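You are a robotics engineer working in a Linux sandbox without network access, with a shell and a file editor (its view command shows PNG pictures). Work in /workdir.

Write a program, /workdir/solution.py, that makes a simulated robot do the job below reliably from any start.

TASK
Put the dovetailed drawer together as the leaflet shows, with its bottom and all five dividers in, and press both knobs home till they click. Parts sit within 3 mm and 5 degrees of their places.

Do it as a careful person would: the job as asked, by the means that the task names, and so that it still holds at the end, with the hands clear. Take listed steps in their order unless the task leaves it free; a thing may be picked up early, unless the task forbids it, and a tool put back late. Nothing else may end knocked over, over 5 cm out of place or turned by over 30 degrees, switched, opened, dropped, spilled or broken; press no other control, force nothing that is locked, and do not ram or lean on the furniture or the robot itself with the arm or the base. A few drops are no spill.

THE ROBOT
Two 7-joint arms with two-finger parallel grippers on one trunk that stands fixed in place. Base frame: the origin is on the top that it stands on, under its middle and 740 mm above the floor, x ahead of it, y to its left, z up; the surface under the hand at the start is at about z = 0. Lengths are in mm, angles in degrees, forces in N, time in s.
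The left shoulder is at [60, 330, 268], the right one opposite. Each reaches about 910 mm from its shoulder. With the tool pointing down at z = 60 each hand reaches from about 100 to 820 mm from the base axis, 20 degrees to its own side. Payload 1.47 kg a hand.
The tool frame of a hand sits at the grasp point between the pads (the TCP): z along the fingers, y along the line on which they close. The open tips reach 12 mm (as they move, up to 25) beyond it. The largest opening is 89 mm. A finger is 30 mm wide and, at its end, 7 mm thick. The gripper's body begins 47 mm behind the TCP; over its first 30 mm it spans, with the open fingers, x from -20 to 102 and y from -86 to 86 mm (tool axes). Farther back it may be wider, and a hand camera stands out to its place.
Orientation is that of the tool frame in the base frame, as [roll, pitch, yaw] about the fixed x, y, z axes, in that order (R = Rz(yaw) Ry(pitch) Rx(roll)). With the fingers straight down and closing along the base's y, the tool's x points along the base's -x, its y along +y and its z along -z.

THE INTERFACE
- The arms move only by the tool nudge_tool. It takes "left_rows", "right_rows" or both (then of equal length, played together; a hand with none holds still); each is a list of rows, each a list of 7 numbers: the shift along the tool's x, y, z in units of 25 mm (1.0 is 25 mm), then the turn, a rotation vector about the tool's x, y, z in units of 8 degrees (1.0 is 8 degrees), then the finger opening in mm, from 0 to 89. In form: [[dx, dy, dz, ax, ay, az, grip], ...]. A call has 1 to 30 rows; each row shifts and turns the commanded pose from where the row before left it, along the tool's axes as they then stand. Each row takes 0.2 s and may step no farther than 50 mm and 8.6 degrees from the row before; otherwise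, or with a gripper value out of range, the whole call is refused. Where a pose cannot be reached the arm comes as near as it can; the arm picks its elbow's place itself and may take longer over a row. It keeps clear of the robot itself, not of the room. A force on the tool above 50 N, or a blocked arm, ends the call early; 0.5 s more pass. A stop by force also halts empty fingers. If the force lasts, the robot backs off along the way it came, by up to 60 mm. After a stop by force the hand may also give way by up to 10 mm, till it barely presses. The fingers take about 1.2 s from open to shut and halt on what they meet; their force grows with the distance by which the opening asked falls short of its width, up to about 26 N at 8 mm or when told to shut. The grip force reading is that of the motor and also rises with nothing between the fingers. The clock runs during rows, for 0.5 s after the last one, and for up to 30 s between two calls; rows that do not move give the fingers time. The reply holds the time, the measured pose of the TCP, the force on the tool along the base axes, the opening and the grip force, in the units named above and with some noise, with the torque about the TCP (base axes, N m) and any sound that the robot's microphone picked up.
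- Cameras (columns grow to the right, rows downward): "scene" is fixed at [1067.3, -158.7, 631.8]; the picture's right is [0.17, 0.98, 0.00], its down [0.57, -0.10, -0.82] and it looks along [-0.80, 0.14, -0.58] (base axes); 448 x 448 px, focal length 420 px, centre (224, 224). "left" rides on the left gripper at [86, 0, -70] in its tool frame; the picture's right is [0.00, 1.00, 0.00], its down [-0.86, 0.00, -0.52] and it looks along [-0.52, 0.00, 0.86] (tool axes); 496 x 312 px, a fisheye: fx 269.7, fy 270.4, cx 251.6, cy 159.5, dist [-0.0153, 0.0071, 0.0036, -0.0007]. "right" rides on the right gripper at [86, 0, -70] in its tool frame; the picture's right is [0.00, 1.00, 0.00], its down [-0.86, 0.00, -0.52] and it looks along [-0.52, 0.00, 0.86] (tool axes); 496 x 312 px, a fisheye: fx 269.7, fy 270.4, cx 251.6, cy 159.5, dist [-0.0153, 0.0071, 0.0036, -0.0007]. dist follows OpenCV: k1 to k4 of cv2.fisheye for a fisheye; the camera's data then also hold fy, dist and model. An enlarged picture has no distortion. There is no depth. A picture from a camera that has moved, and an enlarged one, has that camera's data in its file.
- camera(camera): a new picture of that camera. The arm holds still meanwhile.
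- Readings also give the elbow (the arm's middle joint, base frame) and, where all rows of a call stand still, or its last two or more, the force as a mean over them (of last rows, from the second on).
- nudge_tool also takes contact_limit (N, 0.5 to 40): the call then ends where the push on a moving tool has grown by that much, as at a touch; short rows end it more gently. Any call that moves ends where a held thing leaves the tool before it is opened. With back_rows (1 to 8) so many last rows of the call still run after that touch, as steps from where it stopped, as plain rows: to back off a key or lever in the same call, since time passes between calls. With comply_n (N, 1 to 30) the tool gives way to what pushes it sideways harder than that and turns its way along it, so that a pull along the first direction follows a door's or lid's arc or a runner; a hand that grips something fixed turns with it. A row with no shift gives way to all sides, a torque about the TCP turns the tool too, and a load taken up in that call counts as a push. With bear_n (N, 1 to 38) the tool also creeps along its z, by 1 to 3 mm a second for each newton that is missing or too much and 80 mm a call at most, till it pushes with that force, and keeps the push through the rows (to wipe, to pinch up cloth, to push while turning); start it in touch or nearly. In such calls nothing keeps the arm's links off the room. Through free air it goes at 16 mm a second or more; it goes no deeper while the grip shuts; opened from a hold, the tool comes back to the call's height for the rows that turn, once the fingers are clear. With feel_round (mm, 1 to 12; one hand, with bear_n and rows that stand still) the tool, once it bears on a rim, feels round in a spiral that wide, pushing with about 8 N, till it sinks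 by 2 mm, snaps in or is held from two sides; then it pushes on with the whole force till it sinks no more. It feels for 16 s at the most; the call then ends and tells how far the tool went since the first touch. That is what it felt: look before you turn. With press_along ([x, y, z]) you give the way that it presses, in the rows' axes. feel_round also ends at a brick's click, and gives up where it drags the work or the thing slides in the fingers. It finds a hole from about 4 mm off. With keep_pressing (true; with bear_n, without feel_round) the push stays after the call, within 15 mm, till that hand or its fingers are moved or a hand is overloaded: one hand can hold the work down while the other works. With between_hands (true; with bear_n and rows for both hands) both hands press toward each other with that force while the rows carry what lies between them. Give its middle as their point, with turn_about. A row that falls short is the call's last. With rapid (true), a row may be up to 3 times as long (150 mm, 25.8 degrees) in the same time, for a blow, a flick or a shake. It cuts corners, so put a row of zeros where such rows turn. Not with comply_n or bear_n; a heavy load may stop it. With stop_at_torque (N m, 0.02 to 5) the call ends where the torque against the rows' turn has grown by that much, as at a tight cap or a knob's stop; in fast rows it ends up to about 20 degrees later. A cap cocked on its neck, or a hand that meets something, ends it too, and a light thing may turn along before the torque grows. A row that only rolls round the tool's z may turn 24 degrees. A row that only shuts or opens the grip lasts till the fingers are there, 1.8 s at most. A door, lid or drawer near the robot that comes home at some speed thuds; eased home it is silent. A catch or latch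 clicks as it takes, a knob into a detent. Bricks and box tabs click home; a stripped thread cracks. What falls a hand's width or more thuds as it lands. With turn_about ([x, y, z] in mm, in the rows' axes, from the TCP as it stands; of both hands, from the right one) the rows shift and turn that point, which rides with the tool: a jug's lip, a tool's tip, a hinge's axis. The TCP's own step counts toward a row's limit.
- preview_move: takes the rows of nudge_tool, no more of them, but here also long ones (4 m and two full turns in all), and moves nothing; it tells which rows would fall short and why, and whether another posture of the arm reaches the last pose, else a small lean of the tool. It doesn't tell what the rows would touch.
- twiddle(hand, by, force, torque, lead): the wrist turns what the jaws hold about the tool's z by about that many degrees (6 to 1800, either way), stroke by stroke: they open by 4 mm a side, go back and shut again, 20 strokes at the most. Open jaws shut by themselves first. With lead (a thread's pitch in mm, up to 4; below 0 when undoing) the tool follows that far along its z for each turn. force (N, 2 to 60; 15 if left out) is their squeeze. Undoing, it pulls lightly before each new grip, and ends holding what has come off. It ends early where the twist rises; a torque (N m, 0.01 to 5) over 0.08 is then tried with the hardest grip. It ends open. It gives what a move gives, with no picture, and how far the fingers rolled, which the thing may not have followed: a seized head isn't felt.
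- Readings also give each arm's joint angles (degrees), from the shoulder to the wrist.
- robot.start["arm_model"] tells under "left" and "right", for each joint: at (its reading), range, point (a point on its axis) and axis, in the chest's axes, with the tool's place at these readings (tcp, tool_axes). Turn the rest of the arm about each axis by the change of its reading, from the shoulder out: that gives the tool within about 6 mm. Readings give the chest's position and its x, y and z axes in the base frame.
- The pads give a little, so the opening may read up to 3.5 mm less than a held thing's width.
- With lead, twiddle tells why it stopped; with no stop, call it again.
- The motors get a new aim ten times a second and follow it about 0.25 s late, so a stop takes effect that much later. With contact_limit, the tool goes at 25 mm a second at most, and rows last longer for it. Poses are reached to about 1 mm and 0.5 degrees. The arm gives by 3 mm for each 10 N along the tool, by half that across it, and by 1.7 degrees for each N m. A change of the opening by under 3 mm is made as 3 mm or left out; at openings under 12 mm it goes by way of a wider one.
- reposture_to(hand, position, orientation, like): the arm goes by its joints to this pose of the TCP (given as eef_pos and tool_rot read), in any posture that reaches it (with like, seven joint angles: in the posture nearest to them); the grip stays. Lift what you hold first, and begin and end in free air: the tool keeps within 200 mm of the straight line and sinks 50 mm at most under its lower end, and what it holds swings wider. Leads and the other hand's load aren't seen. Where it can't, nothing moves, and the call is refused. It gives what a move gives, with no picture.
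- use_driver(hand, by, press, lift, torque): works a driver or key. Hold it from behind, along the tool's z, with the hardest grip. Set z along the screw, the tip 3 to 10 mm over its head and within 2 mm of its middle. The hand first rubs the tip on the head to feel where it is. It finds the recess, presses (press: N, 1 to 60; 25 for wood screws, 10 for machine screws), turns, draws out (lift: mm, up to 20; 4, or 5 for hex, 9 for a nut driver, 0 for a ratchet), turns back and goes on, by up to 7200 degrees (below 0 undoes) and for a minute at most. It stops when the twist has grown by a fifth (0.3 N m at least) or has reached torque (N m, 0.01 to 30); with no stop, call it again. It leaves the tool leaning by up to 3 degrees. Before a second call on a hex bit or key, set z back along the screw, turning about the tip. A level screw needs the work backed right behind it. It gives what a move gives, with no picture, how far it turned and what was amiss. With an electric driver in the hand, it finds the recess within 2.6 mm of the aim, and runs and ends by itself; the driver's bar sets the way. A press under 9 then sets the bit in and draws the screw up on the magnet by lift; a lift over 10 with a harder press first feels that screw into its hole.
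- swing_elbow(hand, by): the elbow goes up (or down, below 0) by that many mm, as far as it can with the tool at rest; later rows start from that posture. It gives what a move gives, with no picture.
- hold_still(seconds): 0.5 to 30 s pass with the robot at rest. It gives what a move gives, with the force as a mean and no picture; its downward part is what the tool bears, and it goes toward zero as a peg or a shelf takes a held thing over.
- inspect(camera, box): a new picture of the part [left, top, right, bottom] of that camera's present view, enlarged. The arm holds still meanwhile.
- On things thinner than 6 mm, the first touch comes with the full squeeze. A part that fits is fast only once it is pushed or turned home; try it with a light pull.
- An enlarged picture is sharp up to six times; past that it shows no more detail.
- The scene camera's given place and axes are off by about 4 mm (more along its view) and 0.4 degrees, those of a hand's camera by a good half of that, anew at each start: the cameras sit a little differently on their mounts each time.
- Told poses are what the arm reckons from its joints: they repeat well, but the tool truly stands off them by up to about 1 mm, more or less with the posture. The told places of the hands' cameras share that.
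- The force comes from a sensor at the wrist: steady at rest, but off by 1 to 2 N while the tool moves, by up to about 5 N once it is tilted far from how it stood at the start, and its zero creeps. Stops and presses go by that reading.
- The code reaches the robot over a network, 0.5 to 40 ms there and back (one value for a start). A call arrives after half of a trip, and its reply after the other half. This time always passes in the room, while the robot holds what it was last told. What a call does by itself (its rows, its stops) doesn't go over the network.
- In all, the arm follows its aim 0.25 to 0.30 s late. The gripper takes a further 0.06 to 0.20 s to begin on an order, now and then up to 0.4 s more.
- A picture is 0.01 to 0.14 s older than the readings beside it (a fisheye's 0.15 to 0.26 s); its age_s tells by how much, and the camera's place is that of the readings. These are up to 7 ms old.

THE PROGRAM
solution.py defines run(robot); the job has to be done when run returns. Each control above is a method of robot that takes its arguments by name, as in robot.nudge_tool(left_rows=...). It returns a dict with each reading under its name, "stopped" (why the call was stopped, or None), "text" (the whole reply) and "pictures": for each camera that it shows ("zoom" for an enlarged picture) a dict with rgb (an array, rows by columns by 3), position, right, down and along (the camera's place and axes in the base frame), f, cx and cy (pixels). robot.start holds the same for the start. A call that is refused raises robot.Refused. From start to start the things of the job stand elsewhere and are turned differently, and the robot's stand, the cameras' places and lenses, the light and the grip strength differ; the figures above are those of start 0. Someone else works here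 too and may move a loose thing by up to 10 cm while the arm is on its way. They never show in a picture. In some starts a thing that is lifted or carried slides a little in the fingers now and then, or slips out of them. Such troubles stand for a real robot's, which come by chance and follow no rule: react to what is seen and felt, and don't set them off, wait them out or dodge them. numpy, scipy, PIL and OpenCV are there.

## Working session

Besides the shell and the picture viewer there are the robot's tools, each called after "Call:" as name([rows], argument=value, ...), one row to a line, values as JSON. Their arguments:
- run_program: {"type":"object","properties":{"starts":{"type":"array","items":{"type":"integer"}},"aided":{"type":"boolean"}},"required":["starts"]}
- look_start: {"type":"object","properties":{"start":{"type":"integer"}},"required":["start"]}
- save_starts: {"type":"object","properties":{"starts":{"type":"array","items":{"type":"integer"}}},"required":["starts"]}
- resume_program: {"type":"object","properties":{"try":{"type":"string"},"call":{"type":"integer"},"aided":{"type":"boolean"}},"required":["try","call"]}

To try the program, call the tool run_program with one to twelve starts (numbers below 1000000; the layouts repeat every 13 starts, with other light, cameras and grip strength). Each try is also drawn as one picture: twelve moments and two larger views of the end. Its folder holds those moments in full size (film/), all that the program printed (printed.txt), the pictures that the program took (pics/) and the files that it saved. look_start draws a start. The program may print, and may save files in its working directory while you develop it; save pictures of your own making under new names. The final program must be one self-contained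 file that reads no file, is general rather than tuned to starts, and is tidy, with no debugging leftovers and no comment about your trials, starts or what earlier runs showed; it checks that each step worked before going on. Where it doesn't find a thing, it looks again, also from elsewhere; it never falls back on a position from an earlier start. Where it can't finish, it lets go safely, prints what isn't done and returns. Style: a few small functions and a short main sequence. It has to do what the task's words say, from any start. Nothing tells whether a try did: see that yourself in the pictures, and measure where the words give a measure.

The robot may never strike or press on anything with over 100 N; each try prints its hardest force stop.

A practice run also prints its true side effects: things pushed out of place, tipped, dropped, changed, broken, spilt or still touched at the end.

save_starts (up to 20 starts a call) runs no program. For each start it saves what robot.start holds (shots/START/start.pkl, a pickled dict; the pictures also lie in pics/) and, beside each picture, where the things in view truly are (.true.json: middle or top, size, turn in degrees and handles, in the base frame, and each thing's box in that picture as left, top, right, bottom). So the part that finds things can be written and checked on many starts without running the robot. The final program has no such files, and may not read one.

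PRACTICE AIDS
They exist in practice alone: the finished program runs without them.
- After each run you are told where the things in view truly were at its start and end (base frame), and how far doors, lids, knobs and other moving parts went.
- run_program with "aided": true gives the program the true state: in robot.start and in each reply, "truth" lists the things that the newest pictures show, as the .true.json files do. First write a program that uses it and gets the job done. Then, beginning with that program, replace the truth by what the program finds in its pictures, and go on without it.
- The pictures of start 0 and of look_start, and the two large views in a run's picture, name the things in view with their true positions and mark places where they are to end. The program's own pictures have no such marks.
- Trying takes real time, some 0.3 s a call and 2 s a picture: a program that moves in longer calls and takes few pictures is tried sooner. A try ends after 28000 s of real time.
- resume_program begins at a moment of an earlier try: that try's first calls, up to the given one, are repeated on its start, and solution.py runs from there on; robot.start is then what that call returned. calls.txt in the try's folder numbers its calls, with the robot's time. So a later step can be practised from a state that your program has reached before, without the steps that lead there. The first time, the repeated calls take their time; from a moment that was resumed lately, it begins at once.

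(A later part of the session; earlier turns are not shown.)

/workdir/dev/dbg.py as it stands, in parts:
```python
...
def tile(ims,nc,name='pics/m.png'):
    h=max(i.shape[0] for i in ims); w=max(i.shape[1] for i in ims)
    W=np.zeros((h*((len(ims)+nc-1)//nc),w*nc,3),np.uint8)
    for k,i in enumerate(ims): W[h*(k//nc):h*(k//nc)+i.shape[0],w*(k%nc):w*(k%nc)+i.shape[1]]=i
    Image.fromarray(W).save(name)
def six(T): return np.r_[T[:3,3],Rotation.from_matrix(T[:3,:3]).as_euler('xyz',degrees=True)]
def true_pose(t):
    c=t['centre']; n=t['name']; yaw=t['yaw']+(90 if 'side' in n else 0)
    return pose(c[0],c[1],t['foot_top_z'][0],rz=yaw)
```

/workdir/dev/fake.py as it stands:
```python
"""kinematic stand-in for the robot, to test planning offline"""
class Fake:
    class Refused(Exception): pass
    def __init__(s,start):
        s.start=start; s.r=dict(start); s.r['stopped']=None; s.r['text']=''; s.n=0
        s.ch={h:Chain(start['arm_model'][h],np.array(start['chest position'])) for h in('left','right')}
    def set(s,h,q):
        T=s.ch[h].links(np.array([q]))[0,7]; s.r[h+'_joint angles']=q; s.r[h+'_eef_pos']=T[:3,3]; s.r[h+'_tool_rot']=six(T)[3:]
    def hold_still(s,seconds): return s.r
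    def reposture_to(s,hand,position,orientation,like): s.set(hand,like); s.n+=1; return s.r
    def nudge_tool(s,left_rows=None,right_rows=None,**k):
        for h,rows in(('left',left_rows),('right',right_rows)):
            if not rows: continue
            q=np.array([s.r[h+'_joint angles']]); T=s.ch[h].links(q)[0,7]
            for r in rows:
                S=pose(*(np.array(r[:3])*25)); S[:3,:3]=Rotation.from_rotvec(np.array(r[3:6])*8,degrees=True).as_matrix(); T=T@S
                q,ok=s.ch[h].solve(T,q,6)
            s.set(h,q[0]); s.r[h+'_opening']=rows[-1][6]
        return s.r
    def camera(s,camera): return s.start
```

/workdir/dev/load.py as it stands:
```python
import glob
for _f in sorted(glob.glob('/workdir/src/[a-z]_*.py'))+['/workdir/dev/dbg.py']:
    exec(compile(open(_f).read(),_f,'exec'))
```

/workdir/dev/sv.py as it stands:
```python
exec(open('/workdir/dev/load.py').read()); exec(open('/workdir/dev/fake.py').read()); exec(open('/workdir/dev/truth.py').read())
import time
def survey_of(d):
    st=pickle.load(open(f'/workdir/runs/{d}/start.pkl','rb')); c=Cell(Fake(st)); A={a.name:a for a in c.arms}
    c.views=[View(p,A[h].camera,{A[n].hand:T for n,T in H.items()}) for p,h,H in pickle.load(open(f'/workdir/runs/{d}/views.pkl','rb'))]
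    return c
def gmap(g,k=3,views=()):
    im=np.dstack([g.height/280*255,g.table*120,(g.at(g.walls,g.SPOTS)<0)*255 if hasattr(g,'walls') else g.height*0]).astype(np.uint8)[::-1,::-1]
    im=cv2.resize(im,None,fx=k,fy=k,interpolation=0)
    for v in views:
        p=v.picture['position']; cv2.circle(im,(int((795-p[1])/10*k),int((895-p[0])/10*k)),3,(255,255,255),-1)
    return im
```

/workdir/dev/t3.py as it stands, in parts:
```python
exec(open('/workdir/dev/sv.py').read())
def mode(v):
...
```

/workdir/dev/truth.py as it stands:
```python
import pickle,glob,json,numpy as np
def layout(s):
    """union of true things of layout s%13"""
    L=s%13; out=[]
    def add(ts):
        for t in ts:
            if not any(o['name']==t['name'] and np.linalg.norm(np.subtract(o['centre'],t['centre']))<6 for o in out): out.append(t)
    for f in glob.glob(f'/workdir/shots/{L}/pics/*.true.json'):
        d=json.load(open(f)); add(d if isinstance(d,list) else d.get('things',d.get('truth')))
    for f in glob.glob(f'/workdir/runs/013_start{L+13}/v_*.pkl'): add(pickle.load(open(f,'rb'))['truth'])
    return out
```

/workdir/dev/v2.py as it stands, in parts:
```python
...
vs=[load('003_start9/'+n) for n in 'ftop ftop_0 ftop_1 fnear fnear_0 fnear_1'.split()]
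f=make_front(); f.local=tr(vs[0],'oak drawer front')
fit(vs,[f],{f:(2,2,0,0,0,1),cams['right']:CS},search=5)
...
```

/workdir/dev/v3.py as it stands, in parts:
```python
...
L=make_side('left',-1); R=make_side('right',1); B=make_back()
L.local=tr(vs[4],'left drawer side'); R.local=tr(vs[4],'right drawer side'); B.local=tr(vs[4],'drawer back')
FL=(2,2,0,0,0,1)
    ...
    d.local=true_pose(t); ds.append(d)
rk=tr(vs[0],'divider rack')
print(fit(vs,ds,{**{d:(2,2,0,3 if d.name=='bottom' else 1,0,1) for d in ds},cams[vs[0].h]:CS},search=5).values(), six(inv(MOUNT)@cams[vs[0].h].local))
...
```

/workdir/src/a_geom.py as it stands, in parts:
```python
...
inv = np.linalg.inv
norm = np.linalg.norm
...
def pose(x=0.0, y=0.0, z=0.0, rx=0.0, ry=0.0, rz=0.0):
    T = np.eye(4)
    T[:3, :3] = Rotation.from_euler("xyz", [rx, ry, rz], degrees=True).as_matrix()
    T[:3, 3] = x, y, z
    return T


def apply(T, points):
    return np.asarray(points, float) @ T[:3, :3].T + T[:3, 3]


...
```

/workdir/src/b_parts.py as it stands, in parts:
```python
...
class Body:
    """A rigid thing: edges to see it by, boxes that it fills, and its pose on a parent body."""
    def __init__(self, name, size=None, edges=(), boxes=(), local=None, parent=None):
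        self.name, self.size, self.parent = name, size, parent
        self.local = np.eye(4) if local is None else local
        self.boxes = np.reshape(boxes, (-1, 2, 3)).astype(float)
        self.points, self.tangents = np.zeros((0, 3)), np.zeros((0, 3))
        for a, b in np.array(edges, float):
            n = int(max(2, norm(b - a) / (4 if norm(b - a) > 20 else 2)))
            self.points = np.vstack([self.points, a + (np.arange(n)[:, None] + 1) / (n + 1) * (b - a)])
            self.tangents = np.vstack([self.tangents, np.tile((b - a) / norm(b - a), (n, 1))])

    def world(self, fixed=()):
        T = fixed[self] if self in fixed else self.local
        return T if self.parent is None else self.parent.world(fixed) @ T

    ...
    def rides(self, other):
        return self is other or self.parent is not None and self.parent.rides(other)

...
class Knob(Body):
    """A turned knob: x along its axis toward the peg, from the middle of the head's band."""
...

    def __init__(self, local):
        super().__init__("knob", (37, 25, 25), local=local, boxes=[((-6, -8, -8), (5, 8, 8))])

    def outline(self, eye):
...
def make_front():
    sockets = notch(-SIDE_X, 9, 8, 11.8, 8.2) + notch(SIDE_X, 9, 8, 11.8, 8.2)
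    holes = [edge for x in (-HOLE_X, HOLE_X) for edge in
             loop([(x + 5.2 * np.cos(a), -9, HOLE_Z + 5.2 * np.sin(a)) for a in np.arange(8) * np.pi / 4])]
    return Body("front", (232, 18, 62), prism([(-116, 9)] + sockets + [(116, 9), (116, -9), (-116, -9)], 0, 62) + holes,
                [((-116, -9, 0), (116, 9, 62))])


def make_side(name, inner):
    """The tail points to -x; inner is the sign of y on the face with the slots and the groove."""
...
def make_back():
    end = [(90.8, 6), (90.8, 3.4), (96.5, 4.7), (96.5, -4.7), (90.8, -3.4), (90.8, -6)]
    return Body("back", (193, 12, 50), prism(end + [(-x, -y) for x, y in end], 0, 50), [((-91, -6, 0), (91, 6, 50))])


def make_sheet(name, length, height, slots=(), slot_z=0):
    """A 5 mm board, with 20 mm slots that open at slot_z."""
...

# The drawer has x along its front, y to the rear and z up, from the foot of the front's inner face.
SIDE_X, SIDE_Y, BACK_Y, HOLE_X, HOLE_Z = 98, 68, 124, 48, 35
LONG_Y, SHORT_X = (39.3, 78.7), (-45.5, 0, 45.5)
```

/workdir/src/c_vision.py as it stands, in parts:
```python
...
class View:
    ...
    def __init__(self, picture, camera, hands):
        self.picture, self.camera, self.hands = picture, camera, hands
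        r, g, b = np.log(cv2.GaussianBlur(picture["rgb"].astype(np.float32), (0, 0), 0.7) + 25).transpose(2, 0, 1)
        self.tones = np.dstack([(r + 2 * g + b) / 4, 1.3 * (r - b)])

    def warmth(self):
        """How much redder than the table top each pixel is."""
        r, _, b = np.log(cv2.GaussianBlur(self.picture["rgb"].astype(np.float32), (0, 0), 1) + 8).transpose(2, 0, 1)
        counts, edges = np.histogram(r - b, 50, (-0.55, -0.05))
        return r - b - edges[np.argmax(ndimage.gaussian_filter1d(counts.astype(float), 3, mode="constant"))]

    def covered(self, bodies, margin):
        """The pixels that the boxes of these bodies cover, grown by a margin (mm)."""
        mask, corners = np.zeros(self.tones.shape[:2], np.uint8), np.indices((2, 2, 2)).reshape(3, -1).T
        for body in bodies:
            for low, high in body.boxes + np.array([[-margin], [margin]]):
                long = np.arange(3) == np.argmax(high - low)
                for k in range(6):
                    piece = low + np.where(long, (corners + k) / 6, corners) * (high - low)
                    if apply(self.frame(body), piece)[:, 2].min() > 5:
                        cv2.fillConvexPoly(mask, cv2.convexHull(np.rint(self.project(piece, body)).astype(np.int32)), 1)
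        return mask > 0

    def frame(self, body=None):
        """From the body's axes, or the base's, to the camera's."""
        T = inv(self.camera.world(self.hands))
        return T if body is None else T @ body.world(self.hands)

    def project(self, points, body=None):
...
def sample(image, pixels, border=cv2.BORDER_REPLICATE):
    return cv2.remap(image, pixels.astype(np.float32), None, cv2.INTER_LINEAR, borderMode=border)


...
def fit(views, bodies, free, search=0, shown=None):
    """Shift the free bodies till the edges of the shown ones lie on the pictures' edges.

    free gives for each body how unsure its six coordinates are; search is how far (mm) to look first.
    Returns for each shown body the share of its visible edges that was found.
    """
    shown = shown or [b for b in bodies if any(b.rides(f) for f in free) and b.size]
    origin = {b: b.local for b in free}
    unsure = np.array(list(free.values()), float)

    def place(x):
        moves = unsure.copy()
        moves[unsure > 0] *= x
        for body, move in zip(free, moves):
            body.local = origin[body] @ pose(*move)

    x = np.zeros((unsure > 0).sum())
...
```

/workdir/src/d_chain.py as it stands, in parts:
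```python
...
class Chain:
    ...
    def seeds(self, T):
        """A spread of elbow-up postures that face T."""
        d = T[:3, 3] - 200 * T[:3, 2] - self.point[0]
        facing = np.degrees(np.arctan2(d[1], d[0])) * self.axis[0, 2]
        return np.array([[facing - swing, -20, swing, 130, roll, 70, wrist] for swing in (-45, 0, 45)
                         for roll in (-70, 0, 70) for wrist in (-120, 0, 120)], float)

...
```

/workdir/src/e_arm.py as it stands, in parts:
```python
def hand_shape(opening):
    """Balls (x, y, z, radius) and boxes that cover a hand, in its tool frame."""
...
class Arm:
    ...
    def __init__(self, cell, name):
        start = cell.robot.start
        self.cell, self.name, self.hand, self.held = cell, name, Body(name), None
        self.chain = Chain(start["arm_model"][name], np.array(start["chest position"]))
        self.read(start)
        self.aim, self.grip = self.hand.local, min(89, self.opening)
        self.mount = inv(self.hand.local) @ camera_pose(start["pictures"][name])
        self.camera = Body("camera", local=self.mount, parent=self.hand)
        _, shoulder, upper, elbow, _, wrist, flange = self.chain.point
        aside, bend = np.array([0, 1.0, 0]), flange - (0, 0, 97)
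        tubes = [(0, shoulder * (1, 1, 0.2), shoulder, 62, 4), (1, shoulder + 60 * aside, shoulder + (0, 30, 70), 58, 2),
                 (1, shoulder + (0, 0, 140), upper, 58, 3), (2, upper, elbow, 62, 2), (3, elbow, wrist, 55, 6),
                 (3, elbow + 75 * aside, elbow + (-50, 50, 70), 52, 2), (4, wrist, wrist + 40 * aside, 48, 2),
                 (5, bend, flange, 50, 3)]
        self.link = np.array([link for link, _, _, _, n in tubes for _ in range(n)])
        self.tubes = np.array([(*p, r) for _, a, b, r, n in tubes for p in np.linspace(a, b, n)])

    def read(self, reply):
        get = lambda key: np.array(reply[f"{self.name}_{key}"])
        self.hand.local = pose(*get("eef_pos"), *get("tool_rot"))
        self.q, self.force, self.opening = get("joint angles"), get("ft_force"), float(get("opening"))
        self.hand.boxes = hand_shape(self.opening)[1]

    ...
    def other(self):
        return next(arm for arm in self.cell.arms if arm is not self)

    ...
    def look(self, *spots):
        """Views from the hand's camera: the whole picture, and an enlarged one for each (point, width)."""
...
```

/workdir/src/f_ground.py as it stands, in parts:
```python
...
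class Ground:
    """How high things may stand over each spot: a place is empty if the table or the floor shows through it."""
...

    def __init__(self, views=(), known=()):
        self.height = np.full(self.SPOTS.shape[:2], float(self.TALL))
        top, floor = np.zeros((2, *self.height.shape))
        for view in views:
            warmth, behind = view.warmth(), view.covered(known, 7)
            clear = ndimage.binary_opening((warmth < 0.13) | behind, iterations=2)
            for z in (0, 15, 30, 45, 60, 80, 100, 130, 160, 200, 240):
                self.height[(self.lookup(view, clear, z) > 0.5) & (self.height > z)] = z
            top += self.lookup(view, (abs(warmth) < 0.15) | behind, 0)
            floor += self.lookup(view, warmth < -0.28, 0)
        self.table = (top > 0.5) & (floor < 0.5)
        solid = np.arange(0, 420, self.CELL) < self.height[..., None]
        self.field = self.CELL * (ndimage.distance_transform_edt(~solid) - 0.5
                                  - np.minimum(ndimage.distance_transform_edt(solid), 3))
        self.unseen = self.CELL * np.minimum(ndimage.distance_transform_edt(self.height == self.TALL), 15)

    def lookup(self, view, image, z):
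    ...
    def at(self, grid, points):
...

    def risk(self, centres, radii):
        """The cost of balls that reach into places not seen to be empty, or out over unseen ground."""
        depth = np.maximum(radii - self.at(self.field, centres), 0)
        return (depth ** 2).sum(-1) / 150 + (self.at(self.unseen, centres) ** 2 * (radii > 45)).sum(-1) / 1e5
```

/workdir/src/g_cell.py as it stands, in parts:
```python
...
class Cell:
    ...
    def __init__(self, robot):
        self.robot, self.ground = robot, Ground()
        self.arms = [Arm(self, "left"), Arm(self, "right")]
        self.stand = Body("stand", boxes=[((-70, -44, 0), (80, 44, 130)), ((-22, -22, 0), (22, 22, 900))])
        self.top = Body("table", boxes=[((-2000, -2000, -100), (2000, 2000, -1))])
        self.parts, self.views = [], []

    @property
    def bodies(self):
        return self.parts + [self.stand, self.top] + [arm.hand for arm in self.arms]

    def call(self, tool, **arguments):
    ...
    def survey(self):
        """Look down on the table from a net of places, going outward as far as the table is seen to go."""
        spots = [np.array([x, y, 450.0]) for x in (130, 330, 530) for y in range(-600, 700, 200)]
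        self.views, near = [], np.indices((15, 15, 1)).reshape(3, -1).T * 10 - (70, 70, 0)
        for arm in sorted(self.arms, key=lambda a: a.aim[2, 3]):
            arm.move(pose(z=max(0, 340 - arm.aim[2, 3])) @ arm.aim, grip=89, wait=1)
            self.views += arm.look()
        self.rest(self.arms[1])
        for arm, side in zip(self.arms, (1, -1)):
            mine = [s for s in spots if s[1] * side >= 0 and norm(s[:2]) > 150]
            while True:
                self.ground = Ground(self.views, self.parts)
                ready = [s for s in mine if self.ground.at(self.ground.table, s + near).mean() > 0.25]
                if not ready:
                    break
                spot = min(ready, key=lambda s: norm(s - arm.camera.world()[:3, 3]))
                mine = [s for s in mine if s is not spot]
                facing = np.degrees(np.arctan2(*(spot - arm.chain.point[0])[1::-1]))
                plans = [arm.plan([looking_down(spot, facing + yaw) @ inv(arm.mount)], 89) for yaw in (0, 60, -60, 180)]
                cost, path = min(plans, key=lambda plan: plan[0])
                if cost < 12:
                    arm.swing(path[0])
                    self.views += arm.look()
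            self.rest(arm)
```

View /workdir/pics/m.png

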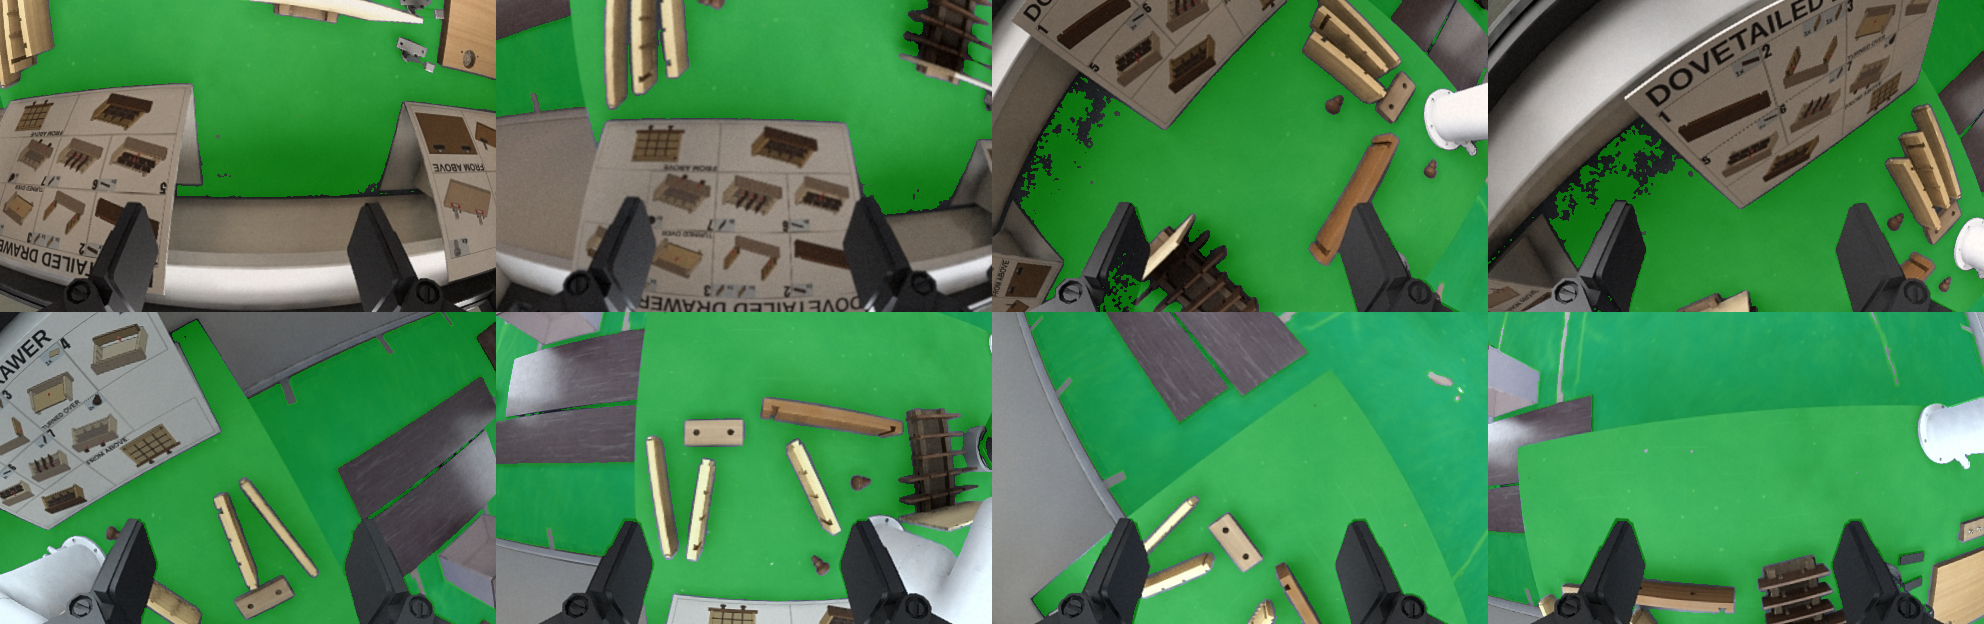

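```bash
cd /workdir && python3 - <<'E'
s=open('/workdir/src/c_vision.py').read()
a=s.index("    def warmth(self):"); b=s.index("    def covered(")
s=s[:a]+'''    def warmth(self):
        """How much redder than the table top each pixel is; NaN where the robot itself is in the way."""
        return np.where(self.own, np.nan, self.redness - np.median(self.camera.table_tones))

'''+s[b:]
s=s.replace('''        self.tones = np.dstack([(r + 2 * g + b) / 4, 1.3 * (r - b)])
''','''        self.tones = np.dstack([(r + 2 * g + b) / 4, 1.3 * (r - b)])

    def prepare(self, bodies, balls):
        """Make a wide view fit for searching: note the table's colour and mask the robot's own body."""
        r, _, b = np.log(cv2.GaussianBlur(self.picture["rgb"].astype(np.float32), (0, 0), 0.8) + 8).transpose(2, 0, 1)
        self.redness, own = r - b, self.covered(bodies, 3).astype(np.uint8)
        for centre, radius in balls:
            seen = apply(self.frame(), centre)
            if seen[2] > radius:
                size = self.picture["f"] * np.arcsin(radius / norm(seen))
                cv2.circle(own, self.project([centre])[0].astype(int).tolist(), int(size), 1, -1)
        self.own = own > 0
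        counts, edges = np.histogram(self.redness[~self.own], 50, (-0.55, -0.05))
        self.camera.table_tones.append(edges[np.argmax(ndimage.gaussian_filter1d(counts, 3, mode="constant"))])
        return self
''')
open('/workdir/src/c_vision.py','w').write(s)

s=open('/workdir/src/e_arm.py').read()
s=s.replace('''        _, shoulder, upper,''','''        self.camera.table_tones = []
        _, shoulder, upper,''')
s=s.rstrip()+'''

    def scan(self):
        """A wide view to search in."""
        balls = [ball for arm in self.cell.arms for ball in zip(arm.balls(arm.q[None], 0)[0][0], arm.tubes[:, 3] - 5)]
        return self.look()[0].prepare([self.cell.stand, self.hand, self.other.hand], balls)


'''
open('/workdir/src/e_arm.py','w').write(s)

s=open('/workdir/src/f_ground.py').read()
s=s.replace("def __init__(self, views=(), known=()):","def __init__(self, room, views=(), known=()):")
s=s.replace("(warmth < 0.13) | behind","(warmth < 0.11) | behind")
s=s.replace('''        self.unseen = self.CELL * np.minimum(ndimage.distance_transform_edt(self.height == self.TALL), 15)
''','''        around = self.SPOTS[ndimage.binary_dilation(ndimage.binary_opening(self.table, iterations=2), iterations=7)]
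        outline = cv2.convexHull(((np.vstack([room, around]) - self.CORNER)[:, 1::-1] / self.CELL).astype(np.int32))
        inside = cv2.fillConvexPoly(np.zeros(top.shape, np.uint8), outline, 1) | (floor > 0.5)
        self.walls = self.CELL * (ndimage.distance_transform_edt(inside) - ndimage.distance_transform_edt(1 - inside))
''')
s=s.replace('''"""The cost of balls that reach into places not seen to be empty, or out over unseen ground."""
        depth = np.maximum(radii - self.at(self.field, centres), 0)
        return (depth ** 2).sum(-1) / 150 + (self.at(self.unseen, centres) ** 2 * (radii > 45)).sum(-1) / 1e5''','''"""The cost of balls that reach into places not seen to be empty, or to where a wall may be."""
        room = np.minimum(self.at(self.field, centres), self.at(self.walls, centres))
        return (np.maximum(radii - room, 0) ** 2).sum(-1) / 150''')
s=s.replace('''        self.table = (top > 0.5) & (floor < 0.5)
''','''        self.table = (top > 0.5) & (floor < 0.5)
''')
open('/workdir/src/f_ground.py','w').write(s)

s=open('/workdir/src/g_cell.py').read()
s=s.replace("self.robot, self.ground = robot, Ground()","self.robot = robot")
s=s.replace('''        self.parts, self.views = [], []
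''','''        self.parts, self.views = [], []
        ring = np.array([(np.cos(a), np.sin(a), 0) for a in np.arange(12) * np.pi / 6])
        self.room = np.vstack([centre + radius * ring for arm in self.arms for centre, radius in
                               ((arm.chain.point[0], 200), (arm.aim[:3, 3], 130), (arm.chain.point[0] + (300, 0, 0), 130))])
        self.ground = Ground(self.room)
''')
s=s.replace("self.views += arm.look()","self.views.append(arm.scan())").replace("Ground(self.views, self.parts)","Ground(self.room, self.views, self.parts)")
open('/workdir/src/g_cell.py','w').write(s)

s=open('/workdir/src/d_chain.py').read()
s=s.replace("for swing in (-45, 0, 45)","for swing in (-90, -40, 0, 40, 90)")
open('/workdir/src/d_chain.py','w').write(s)

s=open('/workdir/dev/sv.py').read()
s=s.replace("    return c\n","""    for v in c.views:
        for a in c.arms: a.hand.boxes=hand_shape(89)[1]
        v.prepare([c.stand]+[a.hand for a in c.arms],[(p[:3],p[3]) for a in c.arms for p in a.tubes[:4]])
    return c
""",1)
open('/workdir/dev/sv.py','w').write(s)
E
cat > src/h_find.py <<'E'
# ---------------------------------------------------------------- finding the parts

PITCH = 3
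SPOTS = np.stack(np.meshgrid(np.arange(-150, 800, PITCH), np.arange(-650, 750, PITCH), 0, indexing="ij"), -1)[:, :, 0]


def wood_at(views, z, known):
    """A map of where wood is at the height z: there it shows in nearly all the views."""
    total, count = np.zeros((2, *SPOTS.shape[:2]), np.float32)
    for view in views:
        wood = np.maximum(np.clip((view.warmth() - 0.12) / 0.3, 0, 1), view.picture["rgb"][..., 0] > 250)
        pixels = view.project((SPOTS + (0, 0, z)).reshape(-1, 3)).reshape(*total.shape, 2)
        value = sample(wood.astype(np.float32), pixels)
        steep = norm(SPOTS - view.picture["position"], axis=2) < 1.6 * view.picture["position"][2]
        seen = view.inside(pixels) & steep & ~np.isnan(value)
        total[seen] += (1 - value[seen]) ** 2
        count += seen
    wood = np.clip(1 - total / np.sqrt(count + 1) * 2, 0, 1) * np.minimum(count / 2, 1)
    for part in known:
        wood[(abs(apply(inv(part.world()), SPOTS)[..., :2]) < np.array(part.size[:2]) / 2 + 8).all(-1)] = 0
    return wood


def bars(wood, length, count):
    """Poses of the strips in the map that are most like a lone bar of this length."""
    reach = int(length / 2 / PITCH) + 10
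    cells = np.moveaxis(np.indices((2 * reach + 1, 2 * reach + 1, 1))[..., 0] - reach, 0, -1) * PITCH
    scores = []
    for yaw in range(0, 180, 3):
        x, y = abs(apply(pose(rz=-yaw), cells)[..., :2]).transpose(2, 0, 1) - np.array([length / 2, 0])[:, None, None]
        zones = ((x < -4) & (y < 4), 1), ((x < 0) & (abs(y - 17) < 3), -0.7), ((abs(x - 14) < 9) & (y < 4), -0.4)
        scores.append(cv2.filter2D(wood, -1, sum(zone * weight / zone.sum() for zone, weight in zones)))
    best, yaws, found = np.max(scores, 0), np.argmax(scores, 0) * 3, []
    while len(found) < count and best.max() > 0.3:
        peak = np.unravel_index(np.argmax(best), best.shape)
        found.append(pose(*SPOTS[peak], rz=yaws[peak]))
        best[(abs(apply(inv(found[-1]), SPOTS)[..., :2]) < (length / 2, 14)).all(-1)] = 0
    return found


def best_fit(views, bodies, guesses, unsure, search):
    """Try (part, pose) guesses; returns the best as (score, part), with that part left at its fitted pose."""
    results = []
    for part, T in guesses:
        part.local = T
        near = sorted(views, key=lambda v: norm(v.picture["position"] - T[:3, 3]))[:8]
        others = [b for b in bodies if b not in [p for p, _ in guesses]]
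        results.append((fit(near, others + [part], {part: unsure}, search)[part], part, part.local))
    score, part, part.local = max(results, key=lambda result: result[0])
    return score, part


E
cat > dev/t4.py <<'E'
exec(open('/workdir/dev/sv.py').read())
ims=[]
for s in (27,29,34,33):
    c=survey_of(f'014_start{s}'); t=time.time()
    W=[wood_at(c.views,z,[]) for z in(12,45,140)]; print(time.time()-t)
    im=(np.dstack(W)*255).astype(np.uint8)[::-1,::-1]; ims.append(im)
    for w,L in((W[2],193),(W[1],232),(W[1],193),(W[1],152)): print(L,[six(T)[[0,1,5]].round().tolist() for T in bars(w,L,3)])
    print(time.time()-t)
for s in (27,29,34,33):
    c=survey_of(f'014_start{s}'); ims.append(gmap(Ground(c.room,c.views),3,c.views))
tile(ims,4)
E
python3 dev/t4.py
```

```text
0.9518132209777832
193 [[393.0, 202.0, 117.0], [414.0, 748.0, 90.0], [279.0, 508.0, 93.0]]
232 [[237.0, -89.0, 87.0], [288.0, -401.0, 6.0], [324.0, -344.0, 171.0]]
193 [[291.0, -401.0, 6.0], [369.0, -350.0, 174.0], [405.0, -254.0, 18.0]]
152 [[411.0, -254.0, 15.0], [357.0, -347.0, 174.0], [309.0, -398.0, 0.0]]
3.365784168243408
0.7981588840484619
193 [[312.0, 529.0, 90.0], [339.0, 187.0, 57.0], [441.0, 547.0, 90.0]]
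232 [[258.0, -350.0, 0.0], [336.0, -224.0, 177.0], [297.0, -275.0, 3.0]]
193 [[246.0, -350.0, 177.0], [348.0, -224.0, 177.0], [333.0, -275.0, 3.0]]
152 [[330.0, -224.0, 174.0], [333.0, -275.0, 6.0], [225.0, -350.0, 174.0]]
3.166978597640991
0.5936915874481201
193 [[21.0, 181.0, 51.0], [63.0, 148.0, 3.0], [-6.0, 442.0, 9.0]]
232 [[291.0, 241.0, 39.0], [396.0, 526.0, 144.0], [273.0, 334.0, 162.0]]
193 [[399.0, 523.0, 144.0], [225.0, 349.0, 162.0], [333.0, 502.0, 123.0]]
152 [[339.0, 490.0, 126.0], [237.0, 346.0, 162.0], [387.0, 535.0, 147.0]]
3.046130895614624
1.022019386291504
193 [[336.0, 217.0, 84.0], [381.0, 541.0, 93.0], [441.0, 556.0, 93.0]]
232 [[309.0, -317.0, 171.0], [147.0, -65.0, 96.0], [300.0, -221.0, 3.0]]
193 [[321.0, -317.0, 171.0], [297.0, -221.0, 3.0], [321.0, -269.0, 177.0]]
152 [[294.0, -221.0, 3.0], [318.0, -266.0, 174.0], [306.0, -317.0, 168.0]]
3.379180431365967
```

View /workdir/pics/m.png

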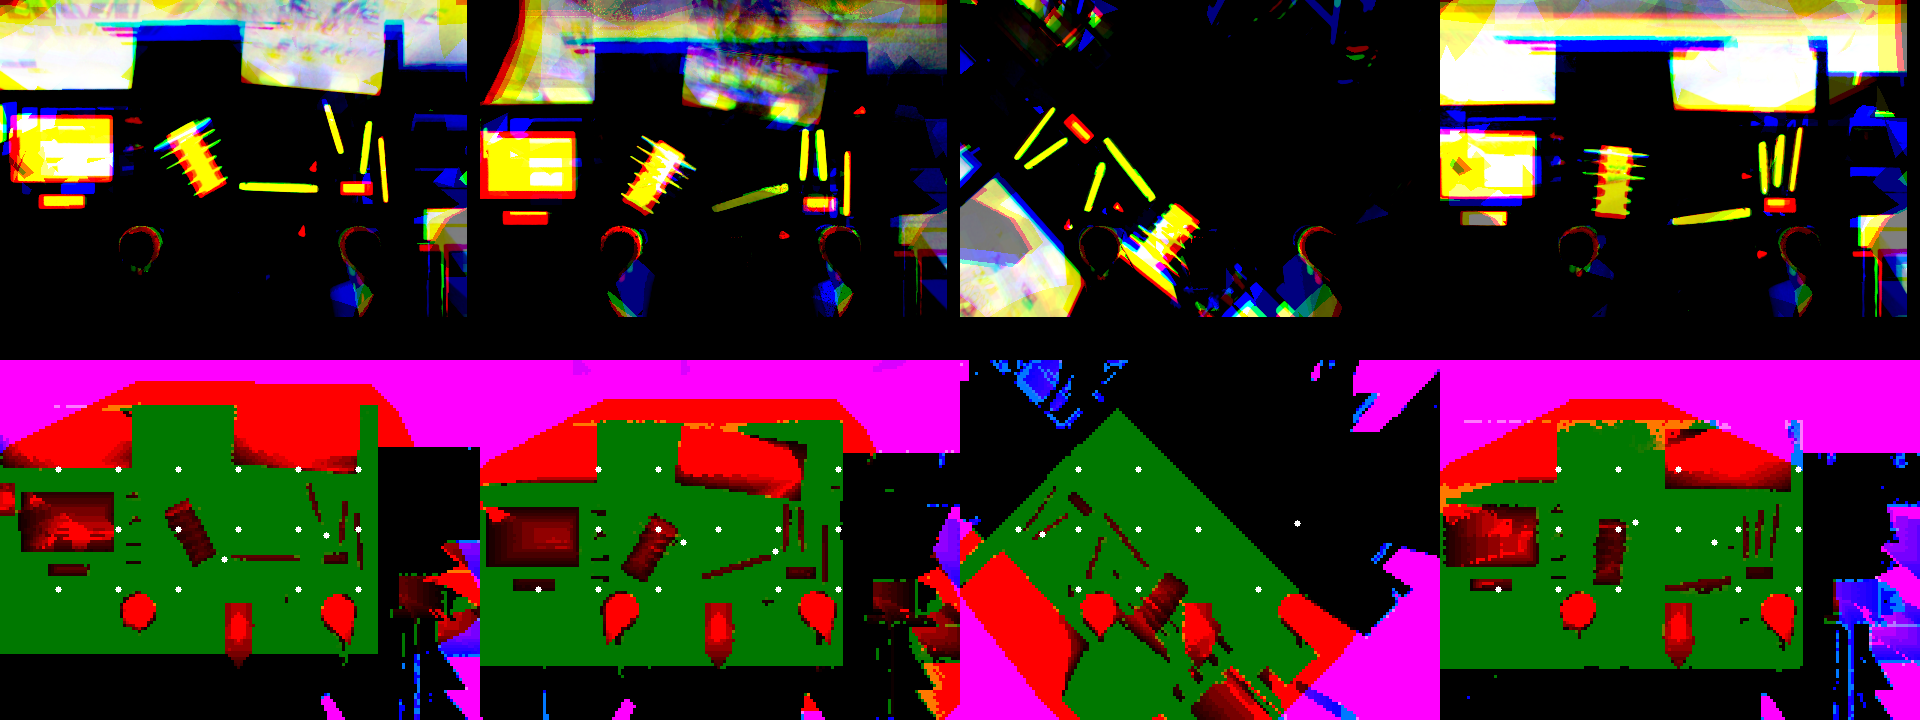

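```bash
cd /workdir && python3 - <<'E'
s=open('/workdir/src/b_parts.py').read()
s=s.replace('''# The drawer has x''','''def make_rack():
    """The rack, with y toward its far end, and the sheets that stand in it: the bottom, then the dividers."""
    rack = Body("rack", (92, 216, 26), boxes=[((-46, -108, 0), (46, 108, 26))])
    sheets = [make_sheet("bottom", 193, 143)] + [make_sheet("long divider", 188, 40, SHORT_X, 40) for _ in LONG_Y]
    sheets += [make_sheet("short divider", 117, 40, np.subtract(LONG_Y, np.mean(LONG_Y)), 0) for _ in SHORT_X]
    for k, sheet in enumerate(sheets):
        sheet.parent, sheet.local = rack, pose(0, 90 - 36 * k, 12)
    return rack, sheets


# The drawer has x''')
s=s.replace('''    def __init__(self, local):
        super().__init__("knob", (37, 25, 25), local=local, boxes=[((-6, -8, -8), (5, 8, 8))])
''','''    LYING = pose(z=12.9, ry=15.5)

    def __init__(self):
        super().__init__("knob", (59, 25, 25), boxes=[((-5, -8, -8), (4, 8, 8)), ((4, -3, -3), (29, 3, 3))])
        self.points = np.repeat([(-4.0, 0, 0), (12, 0, 0), (27, 0, 0)], 7, axis=0)
''')
open('/workdir/src/b_parts.py','w').write(s)

s=open('/workdir/src/c_vision.py').read()
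s=s.replace('''            body.local = origin[body] @ pose(*move)
''','''            body.local = origin[body] @ inv(body.pivot) @ pose(*move) @ body.pivot
''')
s=s.replace("if any(b.rides(f) for f in free) and b.size]","if any(b.rides(f) for f in free) and len(b.points)]")
open('/workdir/src/c_vision.py','w').write(s)
s=open('/workdir/src/b_parts.py').read()
s=s.replace('''        self.local = np.eye(4) if local is None else local
''','''        self.local = np.eye(4) if local is None else local
        self.pivot = np.eye(4)  # its pose in the axes in which it is likely to shift and turn
''')
s=s.replace('''        self.points = np.repeat([(-4.0''','''        self.pivot = self.LYING
        self.points = np.repeat([(-4.0''')
open('/workdir/src/b_parts.py','w').write(s)

s=open('/workdir/src/h_find.py').read()
a=s.index("def best_fit")
s=s[:a]+'''def blobs(wood, count):
    """Poses of the patches in the map that are most like a lone thing of a knob's size."""
    score = ndimage.gaussian_filter(wood, 6 / PITCH) - 1.5 * ndimage.gaussian_filter(wood, 20 / PITCH)
    peaks = (score == ndimage.maximum_filter(score, 9)) & (score > 0.08)
    return [pose(*spot) for spot in SPOTS[peaks][np.argsort(-score[peaks])[:count]]]


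def nearest(views, body, count=8):
    return sorted(views, key=lambda view: norm(view.picture["position"] - body.world()[:3, 3]))[:count]


def best_fit(views, bodies, guesses, unsure, search):
    """Try (part, pose) guesses; returns the best as (score, part), with that part left at its fitted pose."""
    tried, results = {part: part.local for part, _ in guesses}, []
    others = [b for b in bodies if not any(b.rides(part) for part in tried)]
    for part, T in guesses:
        part.local = T
        found = fit(nearest(views, part), others + [b for b in bodies if b.rides(part)], {part: unsure}, search)
        results.append((np.mean(list(found.values())), part, part.local))
        part.local = tried[part]
    score, part, local = max(results, key=lambda result: result[0], default=(0, None, None))
    if score > SURE:
        part.local = local
    return score, part


def search_for(cell, views, parts):
    """Find one of these like parts anywhere in the views. Returns it, or None."""
    part, known = parts[0], [p for p in cell.parts if not any(p.rides(q) for q in parts)]
    if part.name == "knob":
        places = [T @ pose(rz=yaw) @ Knob.LYING for T in blobs(wood_at(views, 12, known), 5) for yaw in range(0, 360, 45)]
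        unsure = 4, 4, 0, 0, 0, 15
    else:
        lead = max((p for p in cell.parts if p.rides(part)), key=lambda p: p.size[2])
        middle = inv(part.world()) @ lead.world()
        wood = wood_at(views, middle[2, 3] + lead.size[2] - 12, known)
        places = [T @ pose(rz=flip) @ pose(*-middle[:2, 3]) for T in bars(wood, lead.size[0], 4) for flip in (0, 180)]
        unsure = 6, 4, 0, 0, 0, 2
    score, part = best_fit(views, cell.bodies, [(p, T) for p in parts for T in places], unsure, 10)
    return part if score > SURE else None


def calibrate(cell, views, boards):
    """Find how the cameras truly sit on the hands, from the same boards seen from many places."""
    free = {board: (2, 2, 0, 0, 0, 1) for board in boards}
    free.update({arm.camera: (2, 2, 2, 0.3, 0.3, 0.3) for arm in cell.arms})
    fit(views, cell.bodies, free, 4)


SURE = 0.35


'''
open('/workdir/src/h_find.py','w').write(s)
E
cat > dev/t5.py <<'E'
exec(open('/workdir/dev/sv.py').read())
_bf=best_fit
def best_fit(views,bodies,guesses,unsure,search):
    r=_bf(views,bodies,guesses,unsure,search); global SC; SC=r[0]; return r
NAMES={'front':'oak drawer front','left side':'left drawer side','right side':'right drawer side','back':'drawer back','rack':'divider rack'}
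for s in map(int,sys.argv[2:]):
    c=survey_of(f'{sys.argv[1]}_start{s}'); t=time.time(); L=layout(s)
    front,left,right,back=make_front(),make_side('left side',-1),make_side('right side',1),make_back(); rack,sheets=make_rack(); knobs=[Knob(),Knob()]
    c.parts=[front,left,right,back,rack]+sheets+knobs
    for p in c.parts:
        if p.parent is None: p.local=pose(-2000)
    sc=[]
    for grp in ([rack],[front],[back]): search_for(c,c.views,grp); sc.append(SC)
    first=search_for(c,c.views,[left,right]); sc.append(SC); search_for(c,c.views,[right if first is left else left]); sc.append(SC)
    calibrate(c,c.views,[front,left,right,back,rack])
    for k in knobs: search_for(c,c.views,[k]); sc.append(SC)
    out=[]
    for p in c.parts[:5]:
        e=six(inv(true_pose([x for x in L if x['name']==NAMES[p.name]][0]))@p.local)[[0,1,5]]
        if p is back: e[2]=(e[2]+90)%180-90
        out.append(e.round(1).tolist())
    kn=[round(min(norm(apply(k.local,(11,0,0))[:2]-x['centre'][:2]) for x in L if 'walnut' in x['name']),1) for k in knobs]
    print(s,round(time.time()-t),np.round(sc,2),str(out).replace(' ',''),*kn)
    print('    ',*[six(inv(a.mount)@a.camera.local) for a in c.arms])
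E
(python3 dev/t5.py 014 27 28 29 30 31 32 > /tmp/a.txt & python3 dev/t5.py 014 33 34 35 36 38 > /tmp/b.txt; wait; cat /tmp/a.txt /tmp/b.txt)
```

```text
27 67 [0.6  0.68 0.64 0.72 0.64 0.98 0.98] [[0.3,-0.1,0.2],[0.5,-0.5,-0.4],[0.6,0.7,0.3],[0.5,-0.0,-0.1],[0.4,-0.6,0.0]] 0.5 0.3
     [-0.94  1.3   3.36  0.39 -0.05 -0.21] [ 1.61  2.68  1.11  0.04 -0.2  -0.17]
28 59 [0.67 0.71 0.71 0.69 0.69 0.97 0.97] [[-0.5,-0.4,-0.5],[0.4,-0.2,0.1],[0.3,0.7,0.2],[-0.6,0.3,-0.0],[-0.5,-0.3,0.2]] 0.4 1.0
     [ 0.44  0.42 -4.01  0.14 -0.22 -0.08] [-0.51  0.59  1.49 -0.04 -0.21 -0.07]
29 67 [0.59 0.81 0.73 0.74 0.71 0.96 0.73] [[0.3,0.3,-0.2],[0.1,-0.2,-0.4],[0.5,-0.0,-0.4],[0.5,0.1,0.4],[0.8,-0.1,-0.3]] 1.4 1.6
     [ 0.12  2.99 -6.18  0.35  0.01  0.09] [ 3.22  1.54 -1.42  0.27 -0.36  0.14]
30 66 [0.59 0.57 0.76 0.77 0.77 1.   0.99] [[0.2,-0.0,-0.2],[0.6,-0.4,-0.0],[0.4,-0.5,0.4],[0.8,-0.1,0.5],[0.6,-0.5,-0.0]] 0.9 0.5
     [ 0.86 -2.53  2.27  0.32 -0.3   0.01] [-0.46 -0.34 -1.91 -0.08  0.03 -0.1 ]
31 56 [0.65 0.56 0.54 0.61 0.55 1.   0.98] [[0.3,-0.2,0.1],[0.4,0.1,-0.2],[-0.1,-0.3,-0.3],[0.0,0.2,0.4],[0.4,-0.1,0.5]] 0.3 0.8
     [-1.84 -0.    0.73  0.03 -0.07  0.12] [-1.34 -0.75 -1.   -0.26 -0.18  0.26]
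32 38 [0.56 0.52 0.66 0.62 0.58 0.94 0.91] [[0.3,0.5,-0.4],[0.5,-0.7,0.1],[0.0,-1.1,-0.4],[0.1,-0.9,0.2],[-0.7,-0.2,-0.3]] 1.0 1.7
     [-0.04  1.97 -4.15  0.15  0.25 -0.3 ] [ 0.48  2.87 -4.77  0.05 -0.12 -0.23]
33 65 [0.58 0.63 0.47 0.51 0.5  0.98 0.73] [[-0.2,0.2,-0.1],[0.8,0.3,-0.5],[0.8,0.2,-0.2],[0.4,0.4,-0.5],[-0.8,1.2,0.2]] 1.1 1.6
     [ 0.13  0.9   2.81 -0.   -0.21 -0.2 ] [-0.76  3.02  1.29 -0.07 -0.01 -0.2 ]
34 51 [0.61 0.61 0.61 0.65 0.6  1.   0.97] [[-0.8,1.1,0.2],[0.6,0.1,0.2],[1.1,0.7,0.2],[-0.4,0.2,-0.0],[-0.3,0.8,-0.4]] 0.7 0.9
     [ 0.47 -0.35  1.89  0.16  0.15 -0.25] [-3.13  2.26  3.83  0.12  0.27 -0.29]
35 59 [0.69 0.71 0.63 0.63 0.62 0.97 0.97] [[1.5,0.5,-0.2],[0.7,-1.1,0.3],[0.3,-0.2,-0.1],[0.0,0.1,0.1],[0.3,0.8,0.1]] 1.2 0.8
     [ 0.16 -1.18  4.15 -0.04 -0.06 -0.1 ] [ 1.01  0.91 -6.59  0.01 -0.07  0.11]
36 63 [0.55 0.5  0.76 0.67 0.67 0.97 0.96] [[-0.4,-0.2,0.5],[0.8,0.1,0.3],[-0.0,0.4,-0.4],[-0.4,0.9,-0.3],[-0.3,-3.0,-0.6]] 0.1 1.5
     [-0.71  1.14  0.05  0.13 -0.34  0.19] [ 0.91 -0.89  4.54  0.21 -0.05 -0.24]
38 60 [0.78 0.84 0.76 0.75 0.7  0.96 0.94] [[0.4,-0.3,-0.4],[0.6,-0.9,-0.2],[-0.3,-1.1,-0.3],[-0.5,-1.2,-0.1],[-0.1,-0.5,-0.2]] 0.2 1.3
     [ 0.95  1.39  0.54  0.13 -0.1  -0.08] [ 2.42  2.46  1.54  0.4  -0.18  0.38]
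```

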